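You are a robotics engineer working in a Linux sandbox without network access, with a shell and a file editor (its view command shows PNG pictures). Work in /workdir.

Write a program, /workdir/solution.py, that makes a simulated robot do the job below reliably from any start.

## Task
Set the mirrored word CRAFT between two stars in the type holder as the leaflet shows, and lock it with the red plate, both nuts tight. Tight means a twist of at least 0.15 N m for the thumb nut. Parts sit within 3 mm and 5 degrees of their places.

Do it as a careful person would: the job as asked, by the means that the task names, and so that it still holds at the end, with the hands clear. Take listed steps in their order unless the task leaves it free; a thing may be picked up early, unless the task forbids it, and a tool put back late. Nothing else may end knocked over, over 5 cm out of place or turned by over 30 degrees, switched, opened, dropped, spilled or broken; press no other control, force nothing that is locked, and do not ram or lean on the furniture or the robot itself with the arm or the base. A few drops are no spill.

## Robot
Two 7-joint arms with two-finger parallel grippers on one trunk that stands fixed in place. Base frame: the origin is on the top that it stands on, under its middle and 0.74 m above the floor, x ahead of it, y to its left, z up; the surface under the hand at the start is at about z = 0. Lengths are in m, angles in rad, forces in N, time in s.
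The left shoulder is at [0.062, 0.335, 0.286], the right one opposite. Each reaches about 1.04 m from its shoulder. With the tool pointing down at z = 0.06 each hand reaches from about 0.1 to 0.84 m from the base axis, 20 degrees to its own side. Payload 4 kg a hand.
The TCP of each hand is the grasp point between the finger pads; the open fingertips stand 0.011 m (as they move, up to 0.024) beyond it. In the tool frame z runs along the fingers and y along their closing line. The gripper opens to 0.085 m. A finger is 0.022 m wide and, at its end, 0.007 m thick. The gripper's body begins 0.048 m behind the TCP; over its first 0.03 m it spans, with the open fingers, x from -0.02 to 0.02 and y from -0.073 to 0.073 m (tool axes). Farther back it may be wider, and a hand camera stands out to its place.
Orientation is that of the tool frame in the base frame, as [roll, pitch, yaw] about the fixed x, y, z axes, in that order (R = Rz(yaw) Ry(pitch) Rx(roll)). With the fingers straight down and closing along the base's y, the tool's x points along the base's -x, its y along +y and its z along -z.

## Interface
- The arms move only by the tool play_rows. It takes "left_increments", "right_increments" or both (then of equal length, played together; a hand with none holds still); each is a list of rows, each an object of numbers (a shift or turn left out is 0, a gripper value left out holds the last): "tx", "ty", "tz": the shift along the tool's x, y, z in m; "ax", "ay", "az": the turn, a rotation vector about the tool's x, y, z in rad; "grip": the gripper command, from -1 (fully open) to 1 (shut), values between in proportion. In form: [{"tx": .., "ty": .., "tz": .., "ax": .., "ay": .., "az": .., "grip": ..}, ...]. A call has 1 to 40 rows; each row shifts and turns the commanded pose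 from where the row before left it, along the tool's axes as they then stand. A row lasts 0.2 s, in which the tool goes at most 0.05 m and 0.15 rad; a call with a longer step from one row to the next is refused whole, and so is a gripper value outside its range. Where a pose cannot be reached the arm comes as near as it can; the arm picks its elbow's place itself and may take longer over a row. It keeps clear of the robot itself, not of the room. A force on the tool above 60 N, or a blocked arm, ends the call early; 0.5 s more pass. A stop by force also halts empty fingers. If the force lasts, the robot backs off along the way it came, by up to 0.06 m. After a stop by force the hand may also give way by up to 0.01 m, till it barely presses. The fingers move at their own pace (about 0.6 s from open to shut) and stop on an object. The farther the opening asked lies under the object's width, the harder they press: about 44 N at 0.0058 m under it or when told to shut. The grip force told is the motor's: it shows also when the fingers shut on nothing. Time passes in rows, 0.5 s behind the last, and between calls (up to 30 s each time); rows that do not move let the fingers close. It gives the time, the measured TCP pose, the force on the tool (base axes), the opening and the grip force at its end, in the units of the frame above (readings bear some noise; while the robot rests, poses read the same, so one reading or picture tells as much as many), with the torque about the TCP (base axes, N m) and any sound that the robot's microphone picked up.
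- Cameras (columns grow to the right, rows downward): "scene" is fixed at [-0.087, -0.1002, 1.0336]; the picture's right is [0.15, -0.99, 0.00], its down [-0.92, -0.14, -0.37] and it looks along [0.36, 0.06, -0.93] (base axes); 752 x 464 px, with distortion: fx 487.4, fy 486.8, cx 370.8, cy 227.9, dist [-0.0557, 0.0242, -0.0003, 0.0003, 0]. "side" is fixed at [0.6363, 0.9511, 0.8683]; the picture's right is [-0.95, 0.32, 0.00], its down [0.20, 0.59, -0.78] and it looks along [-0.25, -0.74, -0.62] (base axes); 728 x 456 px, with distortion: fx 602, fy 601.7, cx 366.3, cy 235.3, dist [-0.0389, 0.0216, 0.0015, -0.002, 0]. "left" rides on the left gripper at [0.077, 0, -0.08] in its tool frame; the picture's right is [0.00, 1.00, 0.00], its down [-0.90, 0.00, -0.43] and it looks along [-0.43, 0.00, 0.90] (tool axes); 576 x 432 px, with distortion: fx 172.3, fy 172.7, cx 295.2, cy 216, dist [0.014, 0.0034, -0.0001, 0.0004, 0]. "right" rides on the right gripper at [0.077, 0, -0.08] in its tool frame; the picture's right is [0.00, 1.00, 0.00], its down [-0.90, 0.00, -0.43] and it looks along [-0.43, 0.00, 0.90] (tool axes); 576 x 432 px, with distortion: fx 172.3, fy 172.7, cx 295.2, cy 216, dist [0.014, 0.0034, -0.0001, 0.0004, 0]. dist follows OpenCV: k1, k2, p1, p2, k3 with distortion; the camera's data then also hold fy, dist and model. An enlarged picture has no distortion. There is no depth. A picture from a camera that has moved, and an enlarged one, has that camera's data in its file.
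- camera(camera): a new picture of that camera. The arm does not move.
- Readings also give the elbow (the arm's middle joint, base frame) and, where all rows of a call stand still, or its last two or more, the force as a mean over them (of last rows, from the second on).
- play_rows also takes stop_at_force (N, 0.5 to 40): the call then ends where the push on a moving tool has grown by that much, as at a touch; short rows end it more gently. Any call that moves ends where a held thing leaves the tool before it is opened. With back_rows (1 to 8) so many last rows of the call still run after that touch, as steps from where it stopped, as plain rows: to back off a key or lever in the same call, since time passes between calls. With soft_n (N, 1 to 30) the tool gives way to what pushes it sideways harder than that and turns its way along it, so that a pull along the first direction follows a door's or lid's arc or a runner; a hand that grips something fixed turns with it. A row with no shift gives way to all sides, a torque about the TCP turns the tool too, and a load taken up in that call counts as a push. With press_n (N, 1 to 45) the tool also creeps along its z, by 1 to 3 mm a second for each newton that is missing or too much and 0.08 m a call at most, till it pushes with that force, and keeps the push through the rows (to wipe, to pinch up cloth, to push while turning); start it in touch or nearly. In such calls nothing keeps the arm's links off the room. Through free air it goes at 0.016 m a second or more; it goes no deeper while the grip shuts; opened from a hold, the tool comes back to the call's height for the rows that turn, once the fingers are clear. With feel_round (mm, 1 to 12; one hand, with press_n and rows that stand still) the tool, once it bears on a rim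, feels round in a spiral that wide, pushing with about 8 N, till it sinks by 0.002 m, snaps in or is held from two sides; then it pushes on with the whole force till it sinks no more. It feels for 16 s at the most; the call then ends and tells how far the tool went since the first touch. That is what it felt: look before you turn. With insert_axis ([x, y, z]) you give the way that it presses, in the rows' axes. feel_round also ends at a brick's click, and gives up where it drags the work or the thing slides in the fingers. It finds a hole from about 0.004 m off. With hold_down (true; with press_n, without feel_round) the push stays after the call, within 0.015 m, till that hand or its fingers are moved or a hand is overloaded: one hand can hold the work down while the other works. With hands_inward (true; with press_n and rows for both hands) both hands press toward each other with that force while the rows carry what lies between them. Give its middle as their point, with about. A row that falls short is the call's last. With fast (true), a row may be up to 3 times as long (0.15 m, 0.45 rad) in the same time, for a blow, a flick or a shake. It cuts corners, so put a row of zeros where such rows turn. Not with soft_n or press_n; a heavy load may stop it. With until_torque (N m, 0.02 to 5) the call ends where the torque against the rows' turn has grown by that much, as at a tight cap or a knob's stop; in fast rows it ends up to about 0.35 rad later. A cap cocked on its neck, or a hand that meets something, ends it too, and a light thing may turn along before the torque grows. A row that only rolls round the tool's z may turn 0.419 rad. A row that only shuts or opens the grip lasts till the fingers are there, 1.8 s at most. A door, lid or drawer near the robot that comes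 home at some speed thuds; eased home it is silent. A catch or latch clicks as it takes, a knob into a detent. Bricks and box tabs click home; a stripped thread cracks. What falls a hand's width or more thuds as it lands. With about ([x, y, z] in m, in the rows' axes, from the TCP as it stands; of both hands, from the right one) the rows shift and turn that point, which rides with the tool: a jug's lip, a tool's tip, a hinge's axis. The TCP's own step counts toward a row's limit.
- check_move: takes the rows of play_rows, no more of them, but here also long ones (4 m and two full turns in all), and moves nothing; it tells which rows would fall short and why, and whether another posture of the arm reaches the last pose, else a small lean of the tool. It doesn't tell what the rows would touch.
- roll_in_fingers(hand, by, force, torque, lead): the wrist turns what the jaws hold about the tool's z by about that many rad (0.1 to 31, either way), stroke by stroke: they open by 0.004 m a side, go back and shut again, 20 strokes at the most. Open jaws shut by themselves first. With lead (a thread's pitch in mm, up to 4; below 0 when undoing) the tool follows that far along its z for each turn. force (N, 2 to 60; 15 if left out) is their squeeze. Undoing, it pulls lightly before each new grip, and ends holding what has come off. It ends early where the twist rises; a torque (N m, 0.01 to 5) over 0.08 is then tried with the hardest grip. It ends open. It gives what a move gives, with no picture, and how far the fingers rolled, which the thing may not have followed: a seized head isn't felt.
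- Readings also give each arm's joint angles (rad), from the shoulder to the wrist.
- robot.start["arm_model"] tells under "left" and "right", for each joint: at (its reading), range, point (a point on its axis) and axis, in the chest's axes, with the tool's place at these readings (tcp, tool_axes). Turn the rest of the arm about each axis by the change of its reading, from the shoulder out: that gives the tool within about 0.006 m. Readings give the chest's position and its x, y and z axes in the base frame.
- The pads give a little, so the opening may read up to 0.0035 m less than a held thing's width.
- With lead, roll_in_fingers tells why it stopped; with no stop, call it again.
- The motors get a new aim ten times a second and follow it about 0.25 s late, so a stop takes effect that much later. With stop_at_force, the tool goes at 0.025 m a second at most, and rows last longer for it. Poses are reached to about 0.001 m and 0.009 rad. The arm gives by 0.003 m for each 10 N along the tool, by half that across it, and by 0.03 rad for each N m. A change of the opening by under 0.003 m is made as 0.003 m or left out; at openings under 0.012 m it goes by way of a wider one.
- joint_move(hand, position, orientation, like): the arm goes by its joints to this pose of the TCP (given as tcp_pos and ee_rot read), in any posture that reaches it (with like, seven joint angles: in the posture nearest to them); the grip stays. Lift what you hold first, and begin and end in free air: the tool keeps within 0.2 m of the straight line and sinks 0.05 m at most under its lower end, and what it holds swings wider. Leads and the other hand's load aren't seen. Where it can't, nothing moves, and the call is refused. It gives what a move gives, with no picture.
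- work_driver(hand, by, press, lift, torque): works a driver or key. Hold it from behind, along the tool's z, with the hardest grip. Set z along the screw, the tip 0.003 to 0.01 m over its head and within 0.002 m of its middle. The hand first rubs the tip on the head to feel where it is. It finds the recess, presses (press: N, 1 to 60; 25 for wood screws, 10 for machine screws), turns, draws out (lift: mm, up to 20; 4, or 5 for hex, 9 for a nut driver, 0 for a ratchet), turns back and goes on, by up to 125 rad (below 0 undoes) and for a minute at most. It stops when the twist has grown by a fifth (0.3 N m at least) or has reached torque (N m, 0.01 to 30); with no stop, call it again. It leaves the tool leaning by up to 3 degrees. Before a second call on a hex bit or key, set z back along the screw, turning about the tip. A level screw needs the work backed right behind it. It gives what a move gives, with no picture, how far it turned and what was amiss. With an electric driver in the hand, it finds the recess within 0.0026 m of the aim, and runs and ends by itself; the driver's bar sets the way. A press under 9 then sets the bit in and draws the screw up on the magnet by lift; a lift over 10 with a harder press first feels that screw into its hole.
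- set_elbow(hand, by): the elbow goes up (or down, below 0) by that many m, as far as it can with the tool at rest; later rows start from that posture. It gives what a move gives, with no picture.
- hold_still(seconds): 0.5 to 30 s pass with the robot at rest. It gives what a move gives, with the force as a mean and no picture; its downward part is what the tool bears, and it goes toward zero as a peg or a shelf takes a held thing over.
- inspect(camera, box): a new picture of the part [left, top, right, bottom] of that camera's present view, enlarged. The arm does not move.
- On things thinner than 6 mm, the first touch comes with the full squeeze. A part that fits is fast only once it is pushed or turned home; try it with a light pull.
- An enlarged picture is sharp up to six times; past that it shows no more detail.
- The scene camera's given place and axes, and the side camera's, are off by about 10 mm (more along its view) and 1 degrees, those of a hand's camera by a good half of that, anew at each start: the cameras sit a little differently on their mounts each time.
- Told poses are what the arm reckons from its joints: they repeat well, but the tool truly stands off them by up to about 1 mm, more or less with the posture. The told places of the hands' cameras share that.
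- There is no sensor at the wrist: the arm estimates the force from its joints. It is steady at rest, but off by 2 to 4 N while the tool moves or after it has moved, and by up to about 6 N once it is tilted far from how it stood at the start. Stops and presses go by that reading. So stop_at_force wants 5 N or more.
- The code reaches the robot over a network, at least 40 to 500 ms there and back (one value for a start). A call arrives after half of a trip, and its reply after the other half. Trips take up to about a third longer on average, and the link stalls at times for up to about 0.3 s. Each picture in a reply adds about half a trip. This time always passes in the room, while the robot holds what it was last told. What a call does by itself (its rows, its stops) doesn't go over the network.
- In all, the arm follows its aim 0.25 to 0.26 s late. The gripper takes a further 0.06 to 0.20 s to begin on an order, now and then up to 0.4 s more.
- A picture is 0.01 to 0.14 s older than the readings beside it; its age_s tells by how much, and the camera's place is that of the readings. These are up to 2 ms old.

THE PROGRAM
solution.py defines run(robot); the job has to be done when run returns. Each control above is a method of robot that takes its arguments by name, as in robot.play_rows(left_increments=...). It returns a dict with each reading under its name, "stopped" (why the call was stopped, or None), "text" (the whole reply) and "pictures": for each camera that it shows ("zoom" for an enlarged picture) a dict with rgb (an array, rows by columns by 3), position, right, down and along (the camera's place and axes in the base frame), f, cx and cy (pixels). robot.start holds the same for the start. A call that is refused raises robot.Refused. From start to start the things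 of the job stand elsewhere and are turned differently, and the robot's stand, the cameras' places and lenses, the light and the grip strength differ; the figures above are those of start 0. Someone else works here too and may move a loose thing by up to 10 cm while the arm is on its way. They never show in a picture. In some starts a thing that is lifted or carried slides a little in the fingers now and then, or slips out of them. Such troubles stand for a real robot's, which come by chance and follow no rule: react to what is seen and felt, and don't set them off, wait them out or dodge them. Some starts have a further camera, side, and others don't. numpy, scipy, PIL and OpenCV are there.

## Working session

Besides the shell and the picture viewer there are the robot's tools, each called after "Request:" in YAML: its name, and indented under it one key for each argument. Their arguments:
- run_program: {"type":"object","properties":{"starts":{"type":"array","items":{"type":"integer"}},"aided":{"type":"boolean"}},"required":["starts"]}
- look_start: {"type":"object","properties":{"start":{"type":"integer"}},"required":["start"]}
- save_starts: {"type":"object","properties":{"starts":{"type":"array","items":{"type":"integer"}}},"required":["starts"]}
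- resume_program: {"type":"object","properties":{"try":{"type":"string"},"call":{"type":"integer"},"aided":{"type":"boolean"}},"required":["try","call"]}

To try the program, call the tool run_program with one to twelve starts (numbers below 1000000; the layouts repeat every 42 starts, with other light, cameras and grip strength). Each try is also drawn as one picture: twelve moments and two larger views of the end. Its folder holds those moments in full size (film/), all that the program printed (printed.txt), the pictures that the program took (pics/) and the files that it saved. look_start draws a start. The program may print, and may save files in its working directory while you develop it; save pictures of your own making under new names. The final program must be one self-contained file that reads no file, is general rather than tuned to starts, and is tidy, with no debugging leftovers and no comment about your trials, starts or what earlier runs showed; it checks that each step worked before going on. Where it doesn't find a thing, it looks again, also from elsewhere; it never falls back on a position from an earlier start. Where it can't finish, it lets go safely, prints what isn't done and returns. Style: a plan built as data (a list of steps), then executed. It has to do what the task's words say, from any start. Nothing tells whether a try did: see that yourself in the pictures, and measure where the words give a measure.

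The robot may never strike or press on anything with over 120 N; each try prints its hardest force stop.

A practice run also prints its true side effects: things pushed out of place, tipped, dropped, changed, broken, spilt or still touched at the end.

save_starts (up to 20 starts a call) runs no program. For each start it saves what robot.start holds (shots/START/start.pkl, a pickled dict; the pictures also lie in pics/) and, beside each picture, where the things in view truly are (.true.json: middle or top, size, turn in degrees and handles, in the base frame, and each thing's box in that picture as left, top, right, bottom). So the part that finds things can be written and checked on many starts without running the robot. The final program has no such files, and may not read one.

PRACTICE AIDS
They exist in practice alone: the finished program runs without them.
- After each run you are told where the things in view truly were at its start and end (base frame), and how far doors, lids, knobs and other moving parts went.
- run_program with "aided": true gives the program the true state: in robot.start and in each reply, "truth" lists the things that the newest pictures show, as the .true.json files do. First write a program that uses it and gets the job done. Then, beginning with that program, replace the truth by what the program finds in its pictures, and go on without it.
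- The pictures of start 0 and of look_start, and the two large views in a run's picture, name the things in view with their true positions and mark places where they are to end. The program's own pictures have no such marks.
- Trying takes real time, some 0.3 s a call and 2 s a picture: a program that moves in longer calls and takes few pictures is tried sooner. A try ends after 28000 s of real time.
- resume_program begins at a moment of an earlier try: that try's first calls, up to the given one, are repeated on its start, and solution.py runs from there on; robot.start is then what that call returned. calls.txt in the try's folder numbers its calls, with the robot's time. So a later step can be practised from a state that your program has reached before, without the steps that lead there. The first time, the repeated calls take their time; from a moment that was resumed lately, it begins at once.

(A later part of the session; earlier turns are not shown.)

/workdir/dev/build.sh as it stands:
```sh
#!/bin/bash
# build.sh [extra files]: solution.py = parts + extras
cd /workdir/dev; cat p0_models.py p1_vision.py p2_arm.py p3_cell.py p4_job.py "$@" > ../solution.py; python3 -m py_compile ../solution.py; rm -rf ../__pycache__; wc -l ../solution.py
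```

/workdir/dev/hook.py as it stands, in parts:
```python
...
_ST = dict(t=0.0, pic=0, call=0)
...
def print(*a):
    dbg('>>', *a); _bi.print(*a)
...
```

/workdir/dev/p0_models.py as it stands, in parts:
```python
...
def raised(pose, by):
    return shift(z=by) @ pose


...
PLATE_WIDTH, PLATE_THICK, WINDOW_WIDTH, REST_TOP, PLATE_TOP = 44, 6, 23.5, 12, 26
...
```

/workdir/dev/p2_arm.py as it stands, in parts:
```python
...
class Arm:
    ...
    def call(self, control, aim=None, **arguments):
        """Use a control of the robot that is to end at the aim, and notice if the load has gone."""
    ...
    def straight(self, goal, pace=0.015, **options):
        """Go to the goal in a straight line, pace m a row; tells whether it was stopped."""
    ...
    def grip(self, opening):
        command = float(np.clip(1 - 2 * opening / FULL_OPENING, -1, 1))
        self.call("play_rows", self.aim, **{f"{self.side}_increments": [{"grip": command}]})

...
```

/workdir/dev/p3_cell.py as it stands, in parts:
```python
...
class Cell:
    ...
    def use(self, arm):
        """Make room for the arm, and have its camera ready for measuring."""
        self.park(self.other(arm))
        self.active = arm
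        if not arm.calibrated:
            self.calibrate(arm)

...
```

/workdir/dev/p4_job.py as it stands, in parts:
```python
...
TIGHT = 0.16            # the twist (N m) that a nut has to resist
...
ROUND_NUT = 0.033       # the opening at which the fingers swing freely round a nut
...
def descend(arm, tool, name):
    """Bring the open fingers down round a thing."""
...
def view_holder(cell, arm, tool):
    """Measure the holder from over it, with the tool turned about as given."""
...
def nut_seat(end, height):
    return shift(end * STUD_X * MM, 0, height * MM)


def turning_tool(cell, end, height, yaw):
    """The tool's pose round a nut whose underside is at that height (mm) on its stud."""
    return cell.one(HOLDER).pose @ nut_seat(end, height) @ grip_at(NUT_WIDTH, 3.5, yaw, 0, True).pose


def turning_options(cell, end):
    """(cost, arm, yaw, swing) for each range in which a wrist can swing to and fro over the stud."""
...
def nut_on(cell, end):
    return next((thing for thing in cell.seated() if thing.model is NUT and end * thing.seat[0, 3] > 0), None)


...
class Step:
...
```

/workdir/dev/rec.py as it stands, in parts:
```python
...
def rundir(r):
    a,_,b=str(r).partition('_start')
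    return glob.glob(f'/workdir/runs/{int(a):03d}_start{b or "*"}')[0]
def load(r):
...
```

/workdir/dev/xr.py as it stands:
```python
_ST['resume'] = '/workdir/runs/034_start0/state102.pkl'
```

```bash
cd /workdir/dev && sed -n 320,604p p4_job.py; cat hook.py xd.py res.sh d.sh
```

```text
    miss = np.abs(step_between(seat, thing.seat))
    return thing.in_sight and miss[:2].max() < 0.002 and miss[5] < 0.07


def nut_seat(end, height):
    return shift(end * STUD_X * MM, 0, height * MM)


def turning_tool(cell, end, height, yaw):
    """The tool's pose round a nut whose underside is at that height (mm) on its stud."""
    return cell.one(HOLDER).pose @ nut_seat(end, height) @ grip_at(NUT_WIDTH, 3.5, yaw, 0, True).pose


def turning_options(cell, end):
    """(cost, arm, yaw, swing) for each range in which a wrist can swing to and fro over the stud."""
    yaws, balls = np.arange(24) * np.pi / 12, hand_balls(0.04)
    for arm in cell.arms:
        obstacles = cell.obstacles(arm, cell.seated() + cell.all(HOLDER), other_parked=True)
        tools = [turning_tool(cell, end, PLATE_TOP, yaw) for yaw in yaws]
        strains = np.array([arm.strain([tool, raised(tool, HOVER)], obstacles, balls) for tool in tools])
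        for start, steps in product(range(len(yaws)), (10, 8, 6, 4)):
            spin = arm.posture(tools[start - steps // 2])[3]
            cost = strains[start - np.arange(steps + 1)].max() + 0.2 * abs(spin) - 0.15 * steps
            if cost < np.inf:
                yield cost + 0.6 * (arm is not cell.active), arm, yaws[start], yaws[steps]


# ---------------------------------------------------------------- the steps

def block_seat(index):
    """Where a block belongs: the row starts at the holder's free end."""
    widths = [BLOCK_WIDTH[glyph] for glyph in WORD[::-1]]
    play = (SLOT_ROOM - sum(widths)) / 2 if index == len(WORD) - 1 else 0
    return shift((sum(widths[:index]) + widths[index] / 2 + play - SLOT_ROOM / 2) * MM, 0, SLOT_FLOOR * MM)


def locate_leaflet(cell):
    """The leaflet and the wall behind it are what the arms have to keep clear of."""
    for arm in cell.arms:
        arm.straight(raised(arm.pose, SURVEY_HEIGHT - arm.pose[2, 3]), 0.03)
        arm.untwist()
    for bearing in (None, 0.2, -0.1, -0.4):
        for arm in cell.arms if bearing else ():
            arm.travel(arm.pose_at([0.4, bearing * arm.outward, SURVEY_HEIGHT, 0, 0.3, 0]))
        score, pose = max(map(cell.find_leaflet, cell.all_views()), key=first)
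        if score > 0.42:
            return cell.note(LEAFLET, pose)
    raise Setback("the leaflet cannot be found")


def locate_parts(cell):
    """Look round, first from over the place of work, till all the parts are known."""
    let_go(cell)
    for model in cell.missing():
        if model in cell.lost and model.tint:
            cell.seek(model)
    arm, poses = cell.views_round(cell.active.pose, 0.22) if cell.active else (None, [])
    viewpoints = chain(((arm, pose) for pose in poses[-1:]), cell.viewpoints(cell.arms))
    cell.fresh = cell.survey(lambda: not cell.missing(), viewpoints)
    if not cell.fresh:
        cell.things = [thing for thing in cell.things if thing.model not in SMALL or thing.seat is not None
                       or len(cell.all(thing.model)) <= NEEDED[thing.model]]        # one too many may be misread
        cell.lost.update({model: shift(0.4) for model in cell.missing() if model not in cell.lost})
        raise Setback("not to be seen: " + ", ".join(model.name for model in cell.missing()))


def stand_up(cell):
    """Take up a thing that has fallen over or onto something, and stand it on a clear spot."""
    fallen = [thing for thing in cell.things if thing.fallen]
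    cost, thing, arm, grip = min((best_rescue(cell, thing) for thing in fallen), key=first)
    if cost == np.inf:
        neighbours = [other for other in cell.things if other.model in set(SMALL) & set(NEEDED) and not other.fallen
                      and (other.seat is None or not plate_on(cell)) and distance(other.pose, thing.solids()) < 0.05]
        if neighbours and best_rescue(cell, thing, neighbours)[0] < np.inf:
            return cell.shift_away(min(neighbours, key=lambda other: apart(other.pose, thing.pose)))
        cell.lose(thing)
        raise Setback(f"the fingers cannot get at the fallen {thing.model.name}")
    cell.use(arm)
    arm.grip(grip.width + FINGER_ROOM)
    arm.travel(hovering(thing.pose @ grip.pose))
    take(cell, arm, thing, grip)
    put_aside(cell, arm)


def set_block(cell, index):
    model, seat = BLOCKS[WORD[::-1][index]], block_seat(index)
    arm, _ = fetch(cell, model, [seat])
    half = BLOCK_WIDTH[model.name] / 2 * MM
    for offset in RETRIES:
        view_holder(cell, arm, cell.one(HOLDER).pose @ seat @ inverse(arm.hold))
        cell.measure_load(arm)
        row_end = max([-SLOT_ROOM / 2 * MM] + [thing.seat[0, 3] + thing.model.solids[0].half[0] for thing in cell.seated()])
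        play = min(0.002, (SLOT_ROOM / 2 * MM - row_end) / 2 - half)
        entry = shift(row_end + play + half - seat[0, 3], 0, 0.0005) @ seat
        left = lower_onto(cell, arm, offset @ entry, (HOLDER_TOP - SLOT_FLOOR + 2) * MM)
        if left < 0.004:
            break
        arm.straight(raised(arm.pose, 0.03))
    else:
        raise Setback(f"block {model.name} does not go into the slot")
    if index < len(WORD) - 1:
        slide = cell.one(HOLDER).pose[:3, 0] * (seat[0, 3] - entry[0, 3] - 0.0003)
        arm.straight(shift(*slide) @ raised(arm.aim, max(left, 0)), 0.001, stop_at_force=TOUCH)
    block = leave_seated(cell, arm, seat)
    view_holder(cell, arm, arm.pose)
    if not sits_well(block, seat):
        cell.lose(block)
        raise Setback(f"block {model.name} does not sit in its place")


def lay_plate(cell):
    seats = [shift(z=HOLDER_TOP * MM) @ turn(z=yaw) for yaw in (0, np.pi)]
    arm, seat = fetch(cell, PLATE, seats)
    for offset in RETRIES:
        view_holder(cell, arm, cell.one(HOLDER).pose @ seat @ inverse(arm.hold))
        cell.measure_load(arm)
        if lower_onto(cell, arm, offset @ seat, (STUD_TOP - HOLDER_TOP + 4) * MM) < 0.003:
            break
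        arm.straight(raised(arm.pose, 0.03))
    else:
        raise Setback("the plate does not go down over the studs")
    leave_seated(cell, arm, seat)
    view_holder(cell, arm, arm.pose)


def start_nut(cell, end):
    seats = [nut_seat(end, THREAD_TOP + 0.5) @ turn(z=yaw) for yaw in np.arange(12) * np.pi / 6]
    arm, seat = fetch(cell, NUT, seats)
    for offset in RETRIES:
        view_holder(cell, arm, cell.one(HOLDER).pose @ seat @ inverse(arm.hold))
        cell.measure_load(arm)
        if lower_onto(cell, arm, offset @ seat, (STUD_TOP - THREAD_TOP + 2) * MM) < 0.002:
            break
        arm.straight(raised(arm.pose, 0.03))
    else:
        raise Setback("the nut does not go onto the stud")
    leave_seated(cell, arm, nut_seat(end, THREAD_TOP))


def tighten_nut(cell, end):
    """Run the nut down with a light grip till it resists, then turn it with the full squeeze till the fingers slip."""
    nut = nut_on(cell, end)
    _, arm, yaw, swing = min(turning_options(cell, end), key=first, default=[None] * 4)
    if arm is None:
        raise Setback("there is no room to turn the nut")

    def tool(yaw, drop=0.0):
        return turning_tool(cell, end, nut.seat[2, 3] / MM - drop, yaw)

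    def swing_wrist(start, stop, drop=0.0):
        shares = np.linspace(0, 1, int(abs(stop - start) / 0.35) + 2)
        if arm.play([tool(start + (stop - start) * share, drop * share) for share in shares]):
            raise Setback("the wrist is hindered from turning the nut")
        nut.seat = raised(nut.seat, -drop * MM)

    cell.use(arm)
    arm.grip(ROUND_NUT)
    view_holder(cell, arm, tool(yaw))
    if nut.seat[2, 3] >= THREAD_TOP * MM and not nut.in_sight:
        cell.lose(nut)
        raise Setback("the nut is not on its stud")
    descend(arm, tool(yaw), "nut")
    while (way_down := nut.seat[2, 3] / MM - PLATE_TOP) > 0.2:
        arm.grip((NUT_WIDTH - 1.8) * MM)
        if arm.opening < (NUT_WIDTH - 1.3) * MM:
            raise Setback("the nut is not between the fingers")
        swing_wrist(yaw, yaw - swing, min(PITCH * swing / (2 * np.pi), way_down))
        arm.grip(ROUND_NUT)
        swing_wrist(yaw - swing, yaw)
    for _ in range(int(25 / swing)):
        reply = arm.call("roll_in_fingers", hand=arm.side, by=swing - 0.2, torque=TIGHT, lead=PITCH)
        swing_wrist(yaw - step_between(tool(yaw), arm.pose)[5], yaw)
        if "torque asked" in (reply["stopped"] or ""):
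            break
    else:
        raise Setback("the nut does not get tight")
    arm.grip(0)
    arm.straight(tool(yaw - 1))
    arm.grip(ROUND_NUT)
    arm.straight(raised(arm.aim, 0.02))
    arm.grip(0.012)
    arm.straight(raised(arm.aim, -0.016), 0.002, stop_at_force=6)
    underside = arm.pose[2, 3] - fingertip(arm.opening) - NUT_TOP * MM
    arm.straight(raised(arm.aim, 0.04))
    if underside > (PLATE_TOP + 2) * MM:
        nut.seat[2, 3] = underside
        raise Setback("the nut is stuck above the plate")
    nut.tight = True


def let_go(cell):
    """Get the fingers up and empty; a load is set down on a clear spot."""
    for arm in cell.arms:
        if not arm.load and arm.opening < 0.06 and arm.pose[2, 3] < 0.08:
            arm.grip(arm.opening + FINGER_ROOM)
        if arm.pose[2, 3] < 0.08:
            arm.straight(hovering(arm.pose, 0.085 - arm.pose[2, 3]))
        if arm.load:
            put_aside(cell, arm)


def stand_clear(cell):
    let_go(cell)
    for arm in sorted(cell.arms, key=lambda arm: arm is not cell.active):
        cell.park(arm)


def leaflet_known(cell):
    return cell.one(LEAFLET)


def parts_known(cell):
    return cell.fresh and not cell.missing()


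def all_upright(cell):
    return not any(thing.fallen for thing in cell.things)


def block_set(cell, index):
    return sum(thing.model.name in BLOCKS for thing in cell.seated()) > index


def plate_on(cell):
    return any(thing.model is PLATE for thing in cell.seated())


def nut_on(cell, end):
    return next((thing for thing in cell.seated() if thing.model is NUT and end * thing.seat[0, 3] > 0), None)


def nut_tight(cell, end):
    return nut_on(cell, end) and nut_on(cell, end).tight


def hands_clear(cell):
    return all(not arm.load and cell.is_parked(arm) for arm in cell.arms)


@dataclass(frozen=True)
class Step:
    title: str
    action: Callable
    holds: Callable         # whether what the step is for is, or still is, the case
    arguments: tuple = ()


PLAN = [
    Step("find the leaflet", locate_leaflet, leaflet_known),
    Step("find the parts", locate_parts, parts_known),
    Step("stand up what has fallen", stand_up, all_upright),
    *(Step(f"set block {index + 1}, {glyph}", set_block, block_set, (index,)) for index, glyph in enumerate(WORD[::-1])),
    Step("lay the plate on", lay_plate, plate_on),
    Step("put a nut on the stud at the free end", start_nut, nut_on, (-1,)),
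    Step("tighten the nut at the free end", tighten_nut, nut_tight, (-1,)),
    Step("put a nut on the stud at the handle", start_nut, nut_on, (1,)),
    Step("tighten the nut at the handle", tighten_nut, nut_tight, (1,)),
    Step("take the hands away", stand_clear, hands_clear),
]


def undone(cell):
    return [step for step in PLAN if not step.holds(cell, *step.arguments)]


def carry_out(cell, step):
    """Try a step; tells whether it ran without a setback."""
    try:
        step.action(cell, *step.arguments)
    except Setback as setback:
        print(f"Setback in '{step.title}': {setback}")
        cell.fresh = False
        return False
    print(f"Done: {step.title}")
    return True


def run(robot):
    """Always do the first step of the plan that does not hold, so that what comes undone is done again."""
    cell, tries = Cell(robot), Counter()
    while (steps := undone(cell)) and tries[steps[0]] < ATTEMPTS:
        tries[steps[0]] += 0.25 if carry_out(cell, steps[0]) else 1
    if steps:
        any(carry_out(cell, PLAN[-1]) for _ in range(3))
        print("Not done:", "; ".join(step.title for step in undone(cell)))


# ---- development hooks (not part of the final program)
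import pickle as _pk, time as _tm, traceback as _tb, builtins as _bi
np.set_printoptions(precision=2, suppress=True, linewidth=200)
_LOG, _TXT = [], []
_ST = dict(t=0.0, pic=0, call=0)
def dbg(*a):
    _TXT.append('[%3d %3d %5.1f] ' % (_ST['call'], _ST['pic'], _ST['t']) + ' '.join(str(x) for x in a))
def print(*a):
    dbg('>>', *a); _bi.print(*a)
def _p(p): return '(%.1f %.1f %.1f|%.1f)' % (*(p[:3, 3] * 1000), np.degrees(heading(p)))
def _s(a, b): return '[%.2f %.2f %.2f|%.1f %.1f %.1f]' % tuple(step_between(a, b) * 1000)
class _Rec:
    def __init__(s, r): s.r = r; s.start = r.start; s.Refused = r.Refused
    def __getattr__(s, n):
        def f(**k):
            try: rep = getattr(s.r, n)(**k)
            except s.r.Refused as e:
                _LOG.append((n, k, e.args)); dbg('REFUSED', n, e); raise
            _ST['call'] += 1; _ST['t'] = rep.get('time', _ST['t']); _ST['pic'] += bool(rep.get('pictures'))
            if rep.get('truth'): _ST['truth'] = rep['truth'] if isinstance(rep['truth'], list) else rep['truth'].get('things')
            c = dict(rep); c['pictures'] = {a: {x: y for x, y in b.items() if x != 'rgb'} for a, b in (rep.get('pictures') or {}).items()}
            _LOG.append((n, k, c))
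            if n == 'check_move':
                if 'every row' not in rep['text']: dbg('check', rep['text'][:300].replace('\n', ' '))
            elif rep.get('stopped'): dbg('STOP', rep['stopped'])
            for line in rep['text'].splitlines():
                if 'sound' in line or 'heard' in line: dbg('SOUND', line)
            if n == 'roll_in_fingers': dbg('ROLL', {a: b for a, b in k.items()}, rep.get('fingers rolled'), rep.get('strokes'))
            return rep
        return f
def _wrap(o, n, after):
    f = getattr(o, n) if not isinstance(o, dict) else o[n]
    def g(*a, **k):
        t = _tm.time(); r = f(*a, **k); m = after(r, *a, **k)
        if m: dbg(n, m, '(%.1fs)' % (_tm.time() - t) if _tm.time() - t > 3 else '')
        return r
    o.__setitem__(n, g) if isinstance(o, dict) else setattr(o, n, g)
_G = globals()
import zlib as _zl
_FITS = []
_vi = View.__init__
def _vi2(s, *a): _vi(s, *a); s.idx = _ST['pic']
View.__init__ = _vi2
_fit0 = fit
def fit(views, edges, pose, spread, span=0.002):
    r = _fit0(views, edges, pose, spread, span)
    _FITS.append((_ST['call'], [(v.idx, v.pose, _zl.compress(v.clear.astype(np.uint8).tobytes())) for v in views], edges.astype(np.float32), pose, spread, span, r[0], r[1]))
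    return r
_wrap(_G, 'search', lambda r, v, m, guess, *a, **k: None if _ST.get('quiet') else '%s %.2f %s' % (m.name, r[0], _p(r[1])))
_wrap(_G, 'fit', lambda r, v, e, p, *a, **k: None if _ST.get('quiet') else 'sup %.2f n %s %s d%s' % (r[1], [(len(m.found), len(m.sought)) for m in r[2]], _p(r[0]), _s(p, r[0])))
_wrap(_G, 'spots', lambda r, v, m, *a: '%s %d' % (m.name, len(r)))
_wrap(_G, 'choose', lambda r, *a: '%s %s %s final %s q %s goal %s' % (r[0].model.name, _p(r[0].pose), r[1].side, r[2].final, r[1].posture(r[0].pose @ r[2].pose), _p(r[3])))
_wrap(_G, 'lower_onto', lambda r, c, a, s, m: 'left %.2f load in holder %s F %s' % (r * 1000, _s(c.one(HOLDER).pose @ s, a.load.pose), a.reading('wrist_force')))
_wrap(Cell, 'find_leaflet', lambda r, *a: '%.2f %s' % (r[0], _p(r[1])))
_rec0 = Cell.recognise
def _rec1(*a, **k):
    _ST['quiet'] = True
    n = len(_FITS)
    try: return _rec0(*a, **k)
    finally:
        _ST['quiet'] = False; dbg('  supports', sorted((round(float(f[-1]), 2) for f in _FITS[n:]), reverse=True))
Cell.recognise = _rec1
_wrap(Cell, 'recognise', lambda r, *a, **k: '%s %s' % (r.model.name, _p(r.pose)))
_wrap(Cell, 'calibrate', lambda r, c, a: '%s %s' % (a.side, _s(np.eye(4), a.correction)))
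_wrap(Cell, 'measure_holder', lambda r, c, a: '%s %s seats %s' % (r, r and _p(c.one(HOLDER).pose), ' '.join(t.model.name + _p(t.seat) for t in c.seated())))
_wrap(Cell, 'measure_load', lambda r, c, a: 'hold %s w %.1f' % (_s(DOWN, a.hold), a.opening * 1000))
_wrap(Arm, 'travel', lambda r, a, g: '%s %s err %s j %s' % (a.side, _p(g @ DOWN), _s(g, a.pose), np.array(a.reading('joint angles'))))
_wrap(Arm, 'straight', lambda r, a, g, *x, **k: '%s %s err %s F %s' % (r, _p(g @ DOWN), _s(g, a.pose), a.reading('wrist_force')))
_wrap(Arm, 'grip', lambda r, a, w: '%.1f -> %.1f' % (w * 1000, a.opening * 1000))
_wrap(Cell, 'scan', lambda r, c, a: 'KNOWN ' + ' '.join(t.model.name + _p(t.pose) for t in c.things))
_MODELS = {m.name: m for m in (*BLOCKS.values(), SPOT, HOLDER, PLATE, REST, NUT, LEAFLET)}
def _save(cell, k):
    things = [{**t.__dict__, 'model': t.model.name} for t in cell.things]
    arms = [{a: b for a, b in arm.__dict__.items() if a not in ('cell', 'column', 'load')} for arm in cell.arms]
    rest = {a: b for a, b in cell.__dict__.items() if a not in ('robot', 'arms', 'things', 'active', 'readings')}
    rest['lost'] = {a.name: b for a, b in cell.lost.items()}
    _pk.dump((things, arms, rest, cell.active and cell.active.side, cell.robot.start, {a: b for a, b in cell.readings.items() if a != 'pictures'}), open('state%d.pkl' % k, 'wb'))
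    dbg('STEP', k, 'at call', _ST['call'])
def _load(cell, file):
    things, arms, rest, active, start, readings = _pk.load(open(file, 'rb'))
    cell.things = [Thing(**{**t, 'model': _MODELS[t['model']]}) for t in things]
    for arm, d in zip(cell.arms, arms): arm.__dict__.update(d)
    cell.__dict__.update(rest); cell.readings.update(readings); cell.lost = {_MODELS[a]: b for a, b in cell.lost.items()}
    cell.active = next((a for a in cell.arms if a.side == active), None)
def _step(k, f):
    def g(cell, *a):
        if k not in _ST and not _ST.get('nosave'): _ST[k] = 1; _save(cell, k)
        return f(cell, *a)
    return g
PLAN = [replace(s, action=_step(k, s.action)) for k, s in enumerate(PLAN)]
_ci = Cell.__init__
def _ci2(cell, robot):
    _ci(cell, robot); _ST['cell'] = cell
    if _ST.get('resume'): _load(cell, _ST.pop('resume'))
Cell.__init__ = _ci2
_co = carry_out
def carry_out(cell, step):
    ok = _co(cell, step)
    if not ok and not any(a.load for a in cell.arms): _ST['sb'] = _ST.get('sb', 99) + 1; _save(cell, _ST['sb'])
    return ok
_SIL = []
_fs = fit_silhouette
def fit_silhouette(views, model, place, explained, solids):
    t = _tm.time(); r = _fs(views, model, place, explained, solids)
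    _SIL.append((_ST['call'], [(v.idx, v.pose, _zl.compress(v.clear.astype(np.uint8).tobytes())) for v in views], model.name, place, [s.__dict__ for s in explained], [s.__dict__ for s in solids], r, _ST.get('truth')))
    c = carry(r[0], model.middle()[:3, 3]) * 1000
    dbg('SIL', model.name, len(views), 'views merit %.2f' % r[1], 'centre', c, 'tilt %.0f' % np.degrees(tilt(r[0])), 'up', r[0][2, :3], '(%.1fs)' % (_tm.time() - t))
    T = sorted(_ST.get('truth', []), key=lambda t: np.linalg.norm(np.array(t['centre']) * 1000 - c))
    if T: dbg('   truth', T[0]['name'], np.array(T[0]['centre']) * 1000, 'tilt', T[0].get('tilt'), 'yaw', T[0].get('yaw'))
    return r
_wrap(_G, 'patches', lambda r, v, m, *a: '%s %s' % (m.name, ' '.join(_p(p) for p in r)))
_tk = take
def take(cell, arm, thing, grip):
    if thing.fallen or thing.model is PLATE: dbg('TAKE', thing.model.name, arm.side, 'w %.0f' % (grip.width * 1000), 'q', arm.posture(thing.pose @ grip.pose), 'cost %.1f strain %.1f residual %.0f' % (grip.cost, picking_strain(cell, arm, thing, thing.pose, grip), np.degrees(tilt(next(rightings(thing.model, grip), DOWN)))))
    return _tk(cell, arm, thing, grip)
_run = run
def run(robot):
    t = _tm.time(); rec = _Rec(robot)
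    if _ST.get('resume'): rec.start = _pk.load(open(_ST['resume'], 'rb'))[4]
    try: _run(rec)
    except Exception: print(_tb.format_exc())
    finally:
        _bi.print('real time %.0f, sim %.0f, calls %d, pictures %d' % (_tm.time() - t, _ST['t'], _ST['call'], _ST['pic']))
        open('dbg.txt', 'w').write('\n'.join(_TXT) + '\n'); _pk.dump((rec.start, _LOG), open('log.pkl', 'wb')); _pk.dump(_FITS, open('fits.pkl', 'wb')); _pk.dump(_SIL, open('sil.pkl', 'wb'))

# ---- development only: let loads go on purpose, to practise the recovery
_DR = dict(n=0, done=Counter(), rng=None)
_DROPS = {'*': 1, 'T': 1, 'F': 1, 'A': 1, 'R': 1, 'C': 1, 'plate': 3, 'nut': 4}
_vh = view_holder
def view_holder(cell, arm, tool):
    if _DR['rng'] is None: _DR['rng'] = np.random.default_rng(int(abs(cell.robot.start['left_tcp_pos'][0]) * 1e4) + _ST.get('seed', 0))
    rng = _DR['rng']
    if arm.load and _DR['done'][arm.load.model.name] < _DROPS[arm.load.model.name]:
        _DR['done'][arm.load.model.name] += 1
        plate = arm.load.model is PLATE
        for _ in range(200):
            at = cell.one(HOLDER).pose @ shift(rng.uniform(-0.11, 0.11) * (0.3 if plate else 1), rng.normal() * 0.035, rng.uniform(0.075, 0.14))
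            pose = tool_pose(*at[:3, 3], heading(tool @ DOWN) + rng.normal() * 0.3, rng.uniform(-0.5, 0.8) * (0.15 if plate else 1)) @ turn(x=rng.normal() * (0.08 if plate else 0.25))
            if arm.strain([pose], cell.obstacles(arm) + [(TABLE_TOP, 0.02)], arm.balls(arm.opening, arm.load, arm.hold)) < 1: break
        arm.travel(pose)
        lost, arm.load = arm.load, None
        arm.grip(arm.opening + 0.012); arm.grip(0)
        cell.lose(lost)
        dbg('DROP', lost.model.name, 'at', _s(cell.one(HOLDER).pose, lost.pose))
        raise Setback('practice drop of ' + lost.model.name)
    return _vh(cell, arm, tool)
PLAN = [s for s in PLAN if 'tighten' not in s.title]
if _ST.get('resume'): _ST['seed'] = 1
#!/bin/bash
# res.sh run state [extra files]: build a program that goes on from that saved state of that run; prints the call number
d=$(ls -d /workdir/runs/0*$1* | grep -E "runs/0*$1(_|$)" | head -1); s=$2; shift; shift
echo "_ST['resume'] = '$d/state$s.pkl'" > /workdir/dev/xr.py
/workdir/dev/build.sh hook.py xr.py "$@"
c=$(grep "STEP $s " $d/dbg.txt | awk '{print $NF}'); own=$(grep "^\[" $d/dbg.txt | tail -1 | tr -d '[' | awk '{print $1}'); all=$(wc -l < $d/calls.txt)
echo "$(basename $d) call $((c + all - own))"
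#!/bin/bash
# d.sh run[_startS] from to [regex]
f=$(ls -d /workdir/runs/0*$1* | grep -E "runs/0*$1(_|$)" | head -1)/dbg.txt
awk -F'[][]' -v a=${2:-0} -v b=${3:-99999} '{split($2,x," "); if (x[1]>=a && x[1]<=b) print}' $f | grep -E "${4:-.}" | cut -c1-${W:-180}
```

```bash
cd /workdir/dev && ls ../runs | tail -8; W=220 ./d.sh 035 0 9999 'nut|DROP|>>|SIL|truth|lower_onto' | head -120
```

```text
029_start98
029_start99
030_start0
031_start0
032_start0
032_start1
034_start0
035_start0ls: cannot access '/workdir/runs/0*035*': No such file or directory
awk: fatal: cannot open file `/dbg.txt' for reading: No such file or directory
```

```bash
cd /workdir/dev && cat pm.py tr.py ed.py; cat ../shots/0/*.true.json 2>/dev/null | head -c 1500; ls ../shots/0 ../shots/0/pics
```

```text
# pm.py run cols idx... : montage of pictures by the hook's count
import sys; sys.path.insert(0,'/workdir/dev')
from rec import *
st,L=load(sys.argv[1]); n=int(sys.argv[2]); ims=[]
for k in sys.argv[3:]:
    im=cv2.resize(cv2.imread(L[int(k)-1]['pic']['file']),(512,384),interpolation=cv2.INTER_AREA); cv2.putText(im,k,(5,18),0,0.6,(0,255,255),2); ims.append(im)
while len(ims)%n: ims.append(0*ims[0])
cv2.imwrite('/workdir/v/a.png',np.vstack([np.hstack(ims[i:i+n]) for i in range(0,len(ims),n)]))
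# tr.py run: changes of the true places in an aided run
import sys; sys.path.insert(0,'/workdir/dev')
from rec import *
st,log=pickle.load(open(rundir(sys.argv[1])+'/log.pkl','rb'))
last={}; c=0
for n,k,rep in log:
    if not isinstance(rep,dict): continue
    c+=1
    T=rep.get('truth'); T=T if isinstance(T,list) or T is None else T.get('things')
    for t in T or []:
        if t['name'] in('star type block','thumb nut'): continue
        s=(np.array(t['centre'])*1000,t['yaw'],t['tilt']); o=last.get(t['name'])
        if o and (np.abs(s[0]-o[0]).max()>1.5 or abs((s[1]-o[1]+180)%360-180)>3): print(o[3],'->',c,t['name'],o[0],o[1],o[2],'->',*s)
        last[t['name']]=(*s,c)
def sub(f,a,b,n=1):
    f='/workdir/dev/'+{'0':'p0_models.py','1':'p1_vision.py','2':'p2_arm.py','3':'p3_cell.py','4':'p4_job.py','h':'hook.py'}[str(f)]
    s=open(f).read(); assert s.count(a)>=1,(f,a); open(f,'w').write(s.replace(a,b) if n==0 else s.replace(a,b,n))
def between(f,a,b,new):
    f='/workdir/dev/'+{'0':'p0_models.py','1':'p1_vision.py','2':'p2_arm.py','3':'p3_cell.py','4':'p4_job.py','h':'hook.py'}[str(f)]
    s=open(f).read(); i=s.index(a); j=s.index(b,i+1) if b else len(s); open(f,'w').write(s[:i]+new+s[j:])
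../shots/0:
pics
start.pkl

../shots/0/pics:
000_left.json
000_left.png
000_left.true.json
000_right.json
000_right.png
000_right.true.json
000_scene.json
000_scene.png
000_scene.true.json
000_side.json
000_side.png
000_side.true.json
```

```bash
cd /workdir/dev && W=200 ./d.sh 35 0 9999 'DROP|>>|SIL|truth|lower_onto|measure_load|choose|recognise nut|TAKE' | tail -75; python3 -c "
import json
for t in json.load(open('../shots/0/pics/000_scene.true.json')).get('things',[]) if isinstance(json.load(open('../shots/0/pics/000_scene.true.json')),dict) else json.load(open('../shots/0/pics/000_scene.true.json')):
    if 'nut' in t['name']: print(t)
"
```

```text
[ 82  19 1595.4] TAKE plate left w 10 q [ 0.66 -1.22  0.04 -1.79 -0.   -0.55] cost 3.2 strain 1.6 residual 0
[ 93  19 1620.4] >> Done: stand up what has fallen
[ 93  19 1620.4] choose plate (331.0 28.9 0.0|-0.2) left final True q [ 0.41 -0.84  0.02  0.84  0.   -0.  ] goal (0.0 0.0 20.0|-0.0) 
[ 99  22 1624.1] TAKE plate left w 44 q [ 0.4  -0.84  0.02  0.84  0.   -0.  ] cost 0.4 strain 0.9 residual 8
[109  22 1642.0] DROP plate at [-2.31 25.28 86.90|26.3 -3.4 134.2]
[109  22 1642.0] >> Setback in 'lay the plate on': practice drop of plate
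[133  30 1669.0] SIL plate 7 views merit 0.94 centre [ 319.16 -121.78   12.61] tilt 30 up [-0.   -0.5   0.87] (3.7s)
[133  30 1669.0]    truth keeper plate [ 320. -122.   13.] tilt 29 yaw 7.0
[136  31 1675.1] >> Done: find the parts
[139  31 1689.0] TAKE plate left w 10 q [ 0.66 -1.15  0.04 -1.86  0.   -0.52] cost 3.2 strain 1.5 residual 0
[150  31 1713.4] >> Done: stand up what has fallen
[150  31 1713.4] choose plate (330.1 30.0 0.0|0.1) left final True q [ 0.44 -0.76  0.02 -2.38  0.14 -0.  ] goal (0.0 0.0 20.0|-0.0) 
[156  34 1721.9] TAKE plate left w 44 q [ 0.43 -0.76  0.02 -2.38  0.14 -0.  ] cost 0.7 strain 0.6 residual 0
[165  34 1740.2] DROP plate at [6.29 -13.86 69.55|180.0 -61.8 294.3]
[165  34 1740.2] >> Setback in 'lay the plate on': practice drop of plate
[189  42 1764.3] SIL plate 7 views merit 0.94 centre [277.87 -33.96  12.98] tilt 31 up [0.   0.52 0.85] (2.8s)
[189  42 1764.3]    truth keeper plate [278. -35.  13.] tilt 29 yaw 7.0
[192  43 1771.1] >> Done: find the parts
[195  43 1784.5] TAKE plate left w 10 q [ 0.32 -0.67  0.04  0.8  -0.14 -0.55] cost 3.4 strain 1.2 residual 0
[206  43 1805.4] >> Done: stand up what has fallen
[206  43 1805.4] choose plate (299.8 29.7 0.0|179.8) left final True q [ 0.41 -0.81  0.02 -2.33  0.14 -0.  ] goal (0.0 0.0 20.0|180.0) 
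[212  46 1814.0] TAKE plate left w 44 q [ 0.41 -0.81  0.02 -2.33  0.14 -0.  ] cost 0.7 strain 0.6 residual 0
[224  51 1829.0] measure_load hold [-2.26 -0.20 -24.95|-1.8 136.5 -2.0] w 44.0 
[229  51 1838.9] lower_onto left 0.98 load in holder [0.25 -0.37 0.98|-0.0 0.5 1.9] F [1.7, -2.2, -0.5] (7.6s)
[236  54 1842.8] >> Done: lay the plate on
[236  54 1842.8] choose nut (149.4 -178.1 0.0|-0.0) left final True q [ 0.52 -1.4   0.03  1.4   0.   -0.  ] goal (-102.0 0.0 32.5|30.0) 
[240  55 1848.5] recognise nut (149.6 -178.1 0.0|-0.0) 
[249  55 1864.4] DROP nut at [-58.14 14.12 66.42|-202.9 111.5 1058.1]
[249  55 1864.4] >> Setback in 'put a nut on the stud at the free end': practice drop of nut
[273  63 1889.4] SIL nut 7 views merit 0.87 centre [ 367.2  -123.71    5.62] tilt 3 up [ 0.05 -0.    1.  ] (3.1s)
[273  63 1889.4]    truth thumb nut [ 368. -124.    6.] tilt 180 yaw -173.0
[277  65 1895.5] >> Done: find the parts
[280  65 1902.4] TAKE nut left w 23 q [ 0.55 -0.98  0.03 -0.76  0.   -0.  ] cost 1.9 strain 0.0 residual 0
[292  65 1925.3] >> Done: stand up what has fallen
[292  65 1925.3] choose nut (420.4 -180.2 0.0|135.2) left final True q [ 0.62 -0.96  0.03 -1.92  0.   -0.  ] goal (-102.0 0.0 32.5|-0.0) 
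[296  66 1933.5] recognise nut (420.4 -179.7 0.0|135.2) 
[304  66 1947.5] DROP nut at [-94.44 32.25 106.57|-506.2 79.4 312.5]
[304  66 1947.5] >> Setback in 'put a nut on the stud at the free end': practice drop of nut
[328  74 1971.6] SIL nut 7 views merit 0.93 centre [ 398.15 -177.47   11.18] tilt 88 up [1.   0.   0.04] (3.1s)
[328  74 1971.6]    truth thumb nut [ 399. -177.   12.] tilt 90 yaw 165.0
[331  75 1976.6] >> Done: find the parts
[334  75 1984.8] TAKE nut left w 23 q [ 0.64 -1.04  0.03 -0.77 -0.14 -0.  ] cost 1.7 strain 0.0 residual 24
[345  75 2013.5] >> Done: stand up what has fallen
[345  75 2013.5] choose nut (195.0 -255.7 0.0|0.0) left final True q [ 0.6  -1.34  0.03  1.34  0.   -0.  ] goal (-102.0 0.0 32.5|30.0) 
[349  76 2017.3] recognise nut (194.5 -254.6 0.0|-0.0) 
[357  76 2033.3] DROP nut at [-73.08 -8.60 51.81|277.9 -312.6 753.4]
[357  76 2033.3] >> Setback in 'put a nut on the stud at the free end': practice drop of nut
[383  84 2058.6] SIL nut 7 views merit 0.84 centre [388.43 -60.97  37.47] tilt 88 up [1.   0.   0.04] (3.2s)
[383  84 2058.6]    truth star type block [356. -71.  26.] tilt 0 yaw -173.0
[386  85 2063.9] >> Done: find the parts
[391  85 2081.8] TAKE nut right w 23 q [ 0.45  1.07  0.06  1.21 -0.56 -0.  ] cost 2.1 strain 1.5 residual 32
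[402  85 2103.1] >> Done: stand up what has fallen
[428  93 2128.8] SIL nut 7 views merit 0.96 centre [421.82  58.36   6.15] tilt 4 up [ 0.08 -0.    1.  ] (3.0s)
[428  93 2128.8]    truth star type block [356. -71.  26.] tilt 0 yaw -173.0
[429  94 2128.8] recognise nut (422.2 58.4 0.0|-84.7) 
[432  95 2135.5] >> Done: find the parts
[432  95 2135.5] choose nut (540.6 -270.4 0.0|-180.0) right final True q [ 0.48  0.12  0.03 -1.69  0.   -0.  ] goal (-102.0 0.0 32.5|30.0) 
[436  96 2143.7] recognise nut (539.7 -269.9 0.0|-180.0) 
[444  96 2157.7] DROP nut at [-41.79 -37.76 53.38|-413.7 -12.4 393.7]
[444  96 2157.7] >> Setback in 'put a nut on the stud at the free end': practice drop of nut
[470 104 2188.5] SIL nut 7 views merit 0.96 centre [302.97   8.55   6.25] tilt 2 up [0.03 0.   1.  ] (3.4s)
[470 104 2188.5]    truth thumb nut [303.   9.   6.] tilt 0 yaw 167.0
[471 105 2188.5] recognise nut (303.2 8.7 0.0|-146.4) 
[474 106 2196.8] >> Done: find the parts
[474 106 2196.8] choose nut (422.2 58.4 0.0|-84.7) right final True q [ 0.53  0.82  0.03 -1.77  0.   -0.  ] goal (-102.0 0.0 32.5|90.0) 
[478 107 2203.1] recognise nut (421.5 58.2 0.0|-84.7) 
[490 111 2216.2] measure_load hold [-1.11 0.19 -27.74|4.2 14.6 -527.7] w 24.8 
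[495 111 2224.5] lower_onto left -0.15 load in holder [-0.36 0.00 -0.15|-1.1 0.3 -0.9] F [0.0, -2.3, 1.6] (5.5s)
[497 111 2227.1] >> Done: put a nut on the stud at the free end
[497 111 2227.1] choose nut (303.2 8.7 0.0|-146.4) left final True q [ 0.4  -0.92  0.03 -1.63  0.   -0.  ] goal (102.0 0.0 32.5|-0.0) 
[503 112 2239.8] recognise nut (302.0 8.7 0.0|-146.4) 
[513 116 2249.5] measure_load hold [-0.02 -0.16 -27.42|-5.5 3.6 1.2] w 24.8 
[517 116 2257.2] lower_onto left 0.97 load in holder [-0.25 0.03 0.97|1.1 -1.5 -2.9] F [-0.2, 0.0, -1.3] (5.6s)
[519 116 2259.9] >> Done: put a nut on the stud at the handle
[521 116 2268.1] >> Done: take the hands away
{'name': 'thumb nut', 'centre': [0.15, -0.177, 0.006], 'size': [0.025, 0.024, 0.012], 'yaw': -32.0, 'tilt': 0, 'foot_top_z': [0.0, 0.012], 'box': [425, 304, 437, 317]}
{'name': 'thumb nut', 'centre': [0.195, -0.255, 0.006], 'size': [0.025, 0.024, 0.012], 'yaw': -55.0, 'tilt': 0, 'foot_top_z': [0.0, 0.012], 'box': [462, 288, 475, 301]}
```

```bash
cd /workdir/dev && cat > t22.py <<'E'
import sys; sys.path.insert(0,'/workdir/dev')
from rec import *
st,log=pickle.load(open(rundir(sys.argv[1])+'/log.pkl','rb'))
c=0; last=None
for n,k,rep in log:
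    if not isinstance(rep,dict): continue
    c+=1
    T=rep.get('truth'); T=T if isinstance(T,list) or T is None else T.get('things')
    s=[(t['centre'],t['tilt'],t['yaw']) for t in T or [] if t['name']=='thumb nut']
    if s and s!=last and c>=int(sys.argv[2]): print(c,n,s); last=s
E
python3 t22.py 35 380; ls ../runs/035_start0 | head -30; cat rec.py
```

```text
439 play_rows [([0.54, -0.271, 0.006], 180, -126.0), ([0.422, 0.058, 0.006], 180, -29.0)]
440 play_rows [([0.54, -0.271, 0.056], 180, -126.0), ([0.422, 0.058, 0.006], 180, -29.0)]
442 play_rows [([0.337, -0.038, 0.059], 156, -97.0), ([0.422, 0.058, 0.006], 180, -29.0)]
443 play_rows [([0.303, 0.009, 0.006], 0, 167.0), ([0.422, 0.058, 0.006], 180, -29.0)]
483 play_rows [([0.303, 0.009, 0.006], 0, 167.0), ([0.422, 0.058, 0.006], 180, -28.0)]
484 play_rows [([0.303, 0.009, 0.006], 0, 167.0), ([0.422, 0.058, 0.056], 180, -28.0)]
486 play_rows [([0.303, 0.009, 0.006], 0, 167.0), ([0.272, -0.044, 0.119], 180, -26.0)]
488 inspect [([0.303, 0.009, 0.006], 0, 167.0), ([0.273, -0.044, 0.119], 180, -27.0)]
490 inspect [([0.303, 0.009, 0.006], 0, 167.0), ([0.273, -0.044, 0.119], 180, -26.0)]
492 play_rows [([0.303, 0.009, 0.006], 0, 167.0), ([0.401, -0.066, 0.056], 179, -26.0)]
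494 play_rows [([0.303, 0.009, 0.006], 0, 167.0), ([0.401, -0.066, 0.047], 179, -26.0)]
495 play_rows [([0.303, 0.009, 0.006], 0, 167.0), ([0.401, -0.065, 0.039], 179, -26.0)]
496 play_rows [([0.303, 0.009, 0.006], 0, 167.0), ([0.401, -0.065, 0.032], 180, -22.0)]
507 play_rows [([0.303, 0.009, 0.056], 0, 167.0), ([0.401, -0.065, 0.032], 180, -22.0)]
509 play_rows [([0.341, -0.073, 0.119], 0, 141.0), ([0.401, -0.065, 0.032], 180, -22.0)]
515 play_rows [([0.199, -0.092, 0.057], 0, 141.0), ([0.401, -0.065, 0.032], 180, -22.0)]
516 play_rows [([0.199, -0.092, 0.047], 0, 141.0), ([0.401, -0.065, 0.032], 180, -22.0)]
517 play_rows [([0.199, -0.092, 0.04], 0, 141.0), ([0.401, -0.065, 0.032], 180, -22.0)]
518 play_rows [([0.199, -0.091, 0.038], 0, 142.0), ([0.401, -0.065, 0.032], 180, -22.0)]
calls.txt
dbg.txt
film
film.png
fits.pkl
log.pkl
pics
printed.txt
sil.pkl
solution.py
state1.pkl
state10.pkl
state100.pkl
state101.pkl
state102.pkl
state103.pkl
state104.pkl
state105.pkl
state106.pkl
state11.pkl
state13.pkl
state15.pkl
state2.pkl
import pickle, glob, cv2, json, numpy as np, os, sys
np.set_printoptions(precision=2, suppress=True, linewidth=200)
def code(parts=('p0_models','p1_vision','p2_arm','p3_cell','p4_job')):
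    import types
    m=types.ModuleType('sol'); sys.modules['sol']=m
    exec(compile('\n'.join(open(f'/workdir/dev/{p}.py').read() for p in parts),'sol','exec'),m.__dict__)
    return m
def rundir(r):
    a,_,b=str(r).partition('_start')
    return glob.glob(f'/workdir/runs/{int(a):03d}_start{b or "*"}')[0]
def load(r):
    d=rundir(r)
    st,log=pickle.load(open(d+'/log.pkl','rb'))
    files=sorted((f for f in glob.glob(d+'/pics/*.png') if not os.path.basename(f).startswith('000_')),key=lambda f:int(os.path.basename(f).split('_')[0]))
    out=[]; rd=dict(st); k=0
    for n,kw,rep in log:
        if not isinstance(rep,dict): continue
        if n not in('camera','inspect','check_move'): rd=dict(rd); rd.update(rep)
        for name,p in rep['pictures'].items():
            p=dict(p); p['file']=files[k]; k+=1
            out.append(dict(method=n,cam=kw['camera'],kw=kw,pic=p,readings=rd,truth=rep.get('truth')))
    return st,out
def rgb(e):
    p=e['pic']
    if 'rgb' not in p: p['rgb']=cv2.imread(p['file'])[...,::-1]
    return p
def view(m,e,corr=np.eye(4)):
    v=m.View(rgb(e),corr)
    return v.without(s.at(v.told@m.inverse(m.CAMERA)) for s in m.gripper_solids(e['readings'][e['cam']+'_grip_width']))
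def P(m,p): return '(%.1f %.1f %.1f|%.1f)' % (*(p[:3, 3] * 1000), np.degrees(m.heading(p)))
def draw(m,v,edges,pose,marks=None,k=2):
    im=cv2.resize(np.ascontiguousarray(v.rgb[...,::-1]*(0.5+0.5*v.clear[...,None])).astype(np.uint8),None,fx=k,fy=k,interpolation=cv2.INTER_CUBIC)
    f=lambda p:tuple(int(x) for x in np.round(((p+0.5)*k-0.5)*16))
    a=v.pixels(m.carry(pose,edges[:,:3]-edges[:,3:6])); b=v.pixels(m.carry(pose,edges[:,:3]+edges[:,3:6]))
    facing=((v.pose[:3,3]-m.carry(pose,edges[:,:3]))*(edges[:,6:9]@pose[:3,:3].T)).sum(1)*edges[:,12]>=0
    for p,q in zip(a[facing],b[facing]): cv2.line(im,f(np.clip(p,-999,2999)),f(np.clip(q,-999,2999)),(0,255,0),1,cv2.LINE_AA,4)
    if marks is not None:
        for p in marks.pixels: cv2.circle(im,f(p),24,(0,0,255),-1,cv2.LINE_AA,4)
    return im
def fits(m,r,call,last=None):
    import zlib
    st,L=load(r); out=[]
    for c,vs,edges,pose,spread,span,res,sup in pickle.load(open(rundir(r)+'/fits.pkl','rb')):
        if call<=c<=(last or call):
            views=[]
            for idx,vp,z in vs:
                v=m.View(rgb(L[idx-1])); v.pose=vp; v.clear=np.frombuffer(zlib.decompress(z),np.uint8).reshape(v.clear.shape).copy(); views.append(v)
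            out.append(dict(call=c,views=views,edges=edges.astype(float),pose=pose,spread=spread,span=span,res=res,sup=sup))
    return out
```

```bash
cd /workdir/dev && python3 - <<'E'
import sys; sys.path.insert(0,'/workdir/dev')
from rec import *
st,L=load(35)
ims=[]
for k in (107,112,111,116,93,104):
    im=cv2.imread(L[k-1]['pic']['file']); print(im.shape)
    im=cv2.resize(im,(640,480)); im=(255*(im/255.)**0.55).astype(np.uint8); cv2.putText(im,str(k),(5,18),0,0.6,(0,255,255),2); ims.append(im)
cv2.imwrite('/workdir/v/a.png',np.vstack([np.hstack(ims[i:i+2]) for i in range(0,6,2)]))
E
```

```text
(435, 576, 3)
(435, 576, 3)
(435, 576, 3)
(435, 576, 3)
(435, 576, 3)
(435, 576, 3)
```

View /workdir/v/a.png

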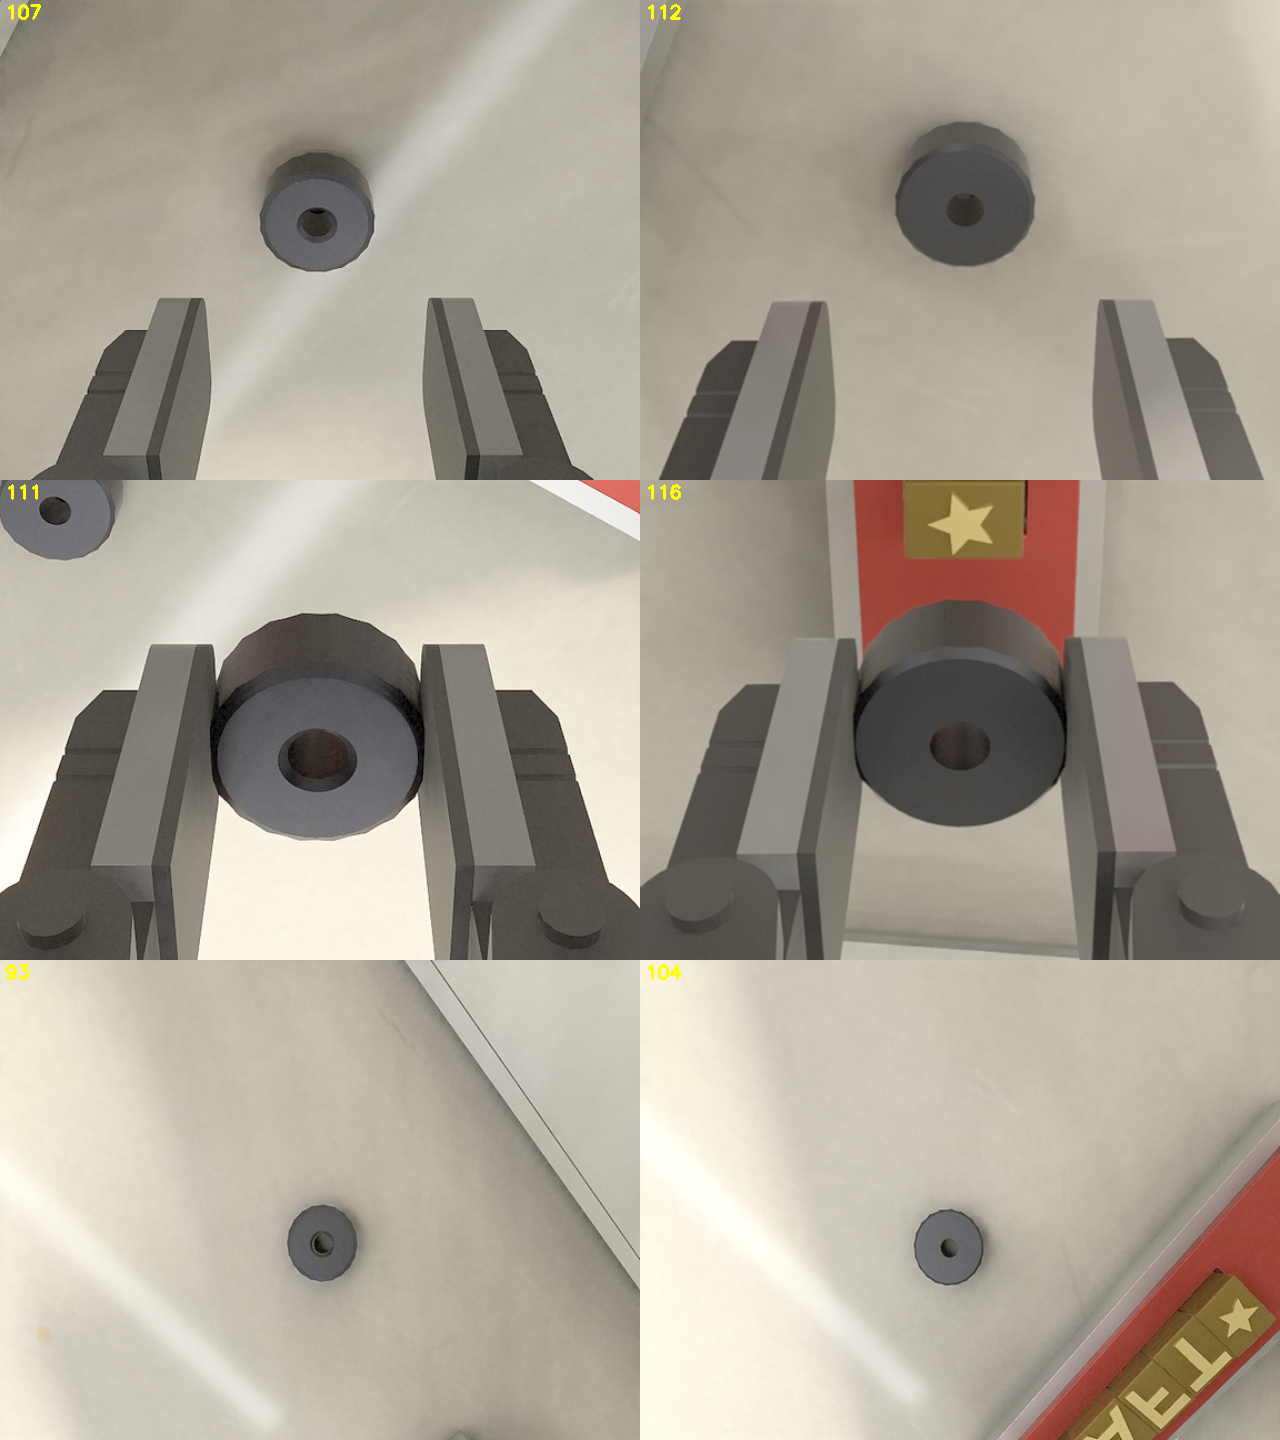

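```bash
cd /workdir/dev && cat > xe.py <<'E'

def _test(cell):
    arm = cell.arms[1]; nut = nut_on(cell, -1); nut.seat = nut_seat(-1, PLATE_TOP)
    _, arm, yaw, swing = min(turning_options(cell, -1), key=first)
    cell.use(arm); arm.grip(ROUND_NUT)
    tool = turning_tool(cell, -1, PLATE_TOP, yaw)
    view_holder(cell, arm, tool)
    tool = turning_tool(cell, -1, PLATE_TOP, yaw)
    descend(arm, tool, 'nut')
    r = arm.call("roll_in_fingers", hand=arm.side, by=25, torque=TIGHT, lead=0.01)
    print(r['text'][:600])
    arm.grip(0); arm.straight(raised(arm.aim, 0.02), 0.002, stop_at_force=10)
    print([t for t in _ST['truth'] if 'nut' in t['name']])
    arm.straight(raised(arm.aim, -0.02), 0.002, stop_at_force=10); arm.grip(ROUND_NUT)
PLAN = [Step('t', _test, lambda c: _ST.get('n') or _ST.__setitem__('n', 1))]
E
./res.sh 35 13 xe.py
```

```text
2151 ../solution.py
035_start0 call 1433
```

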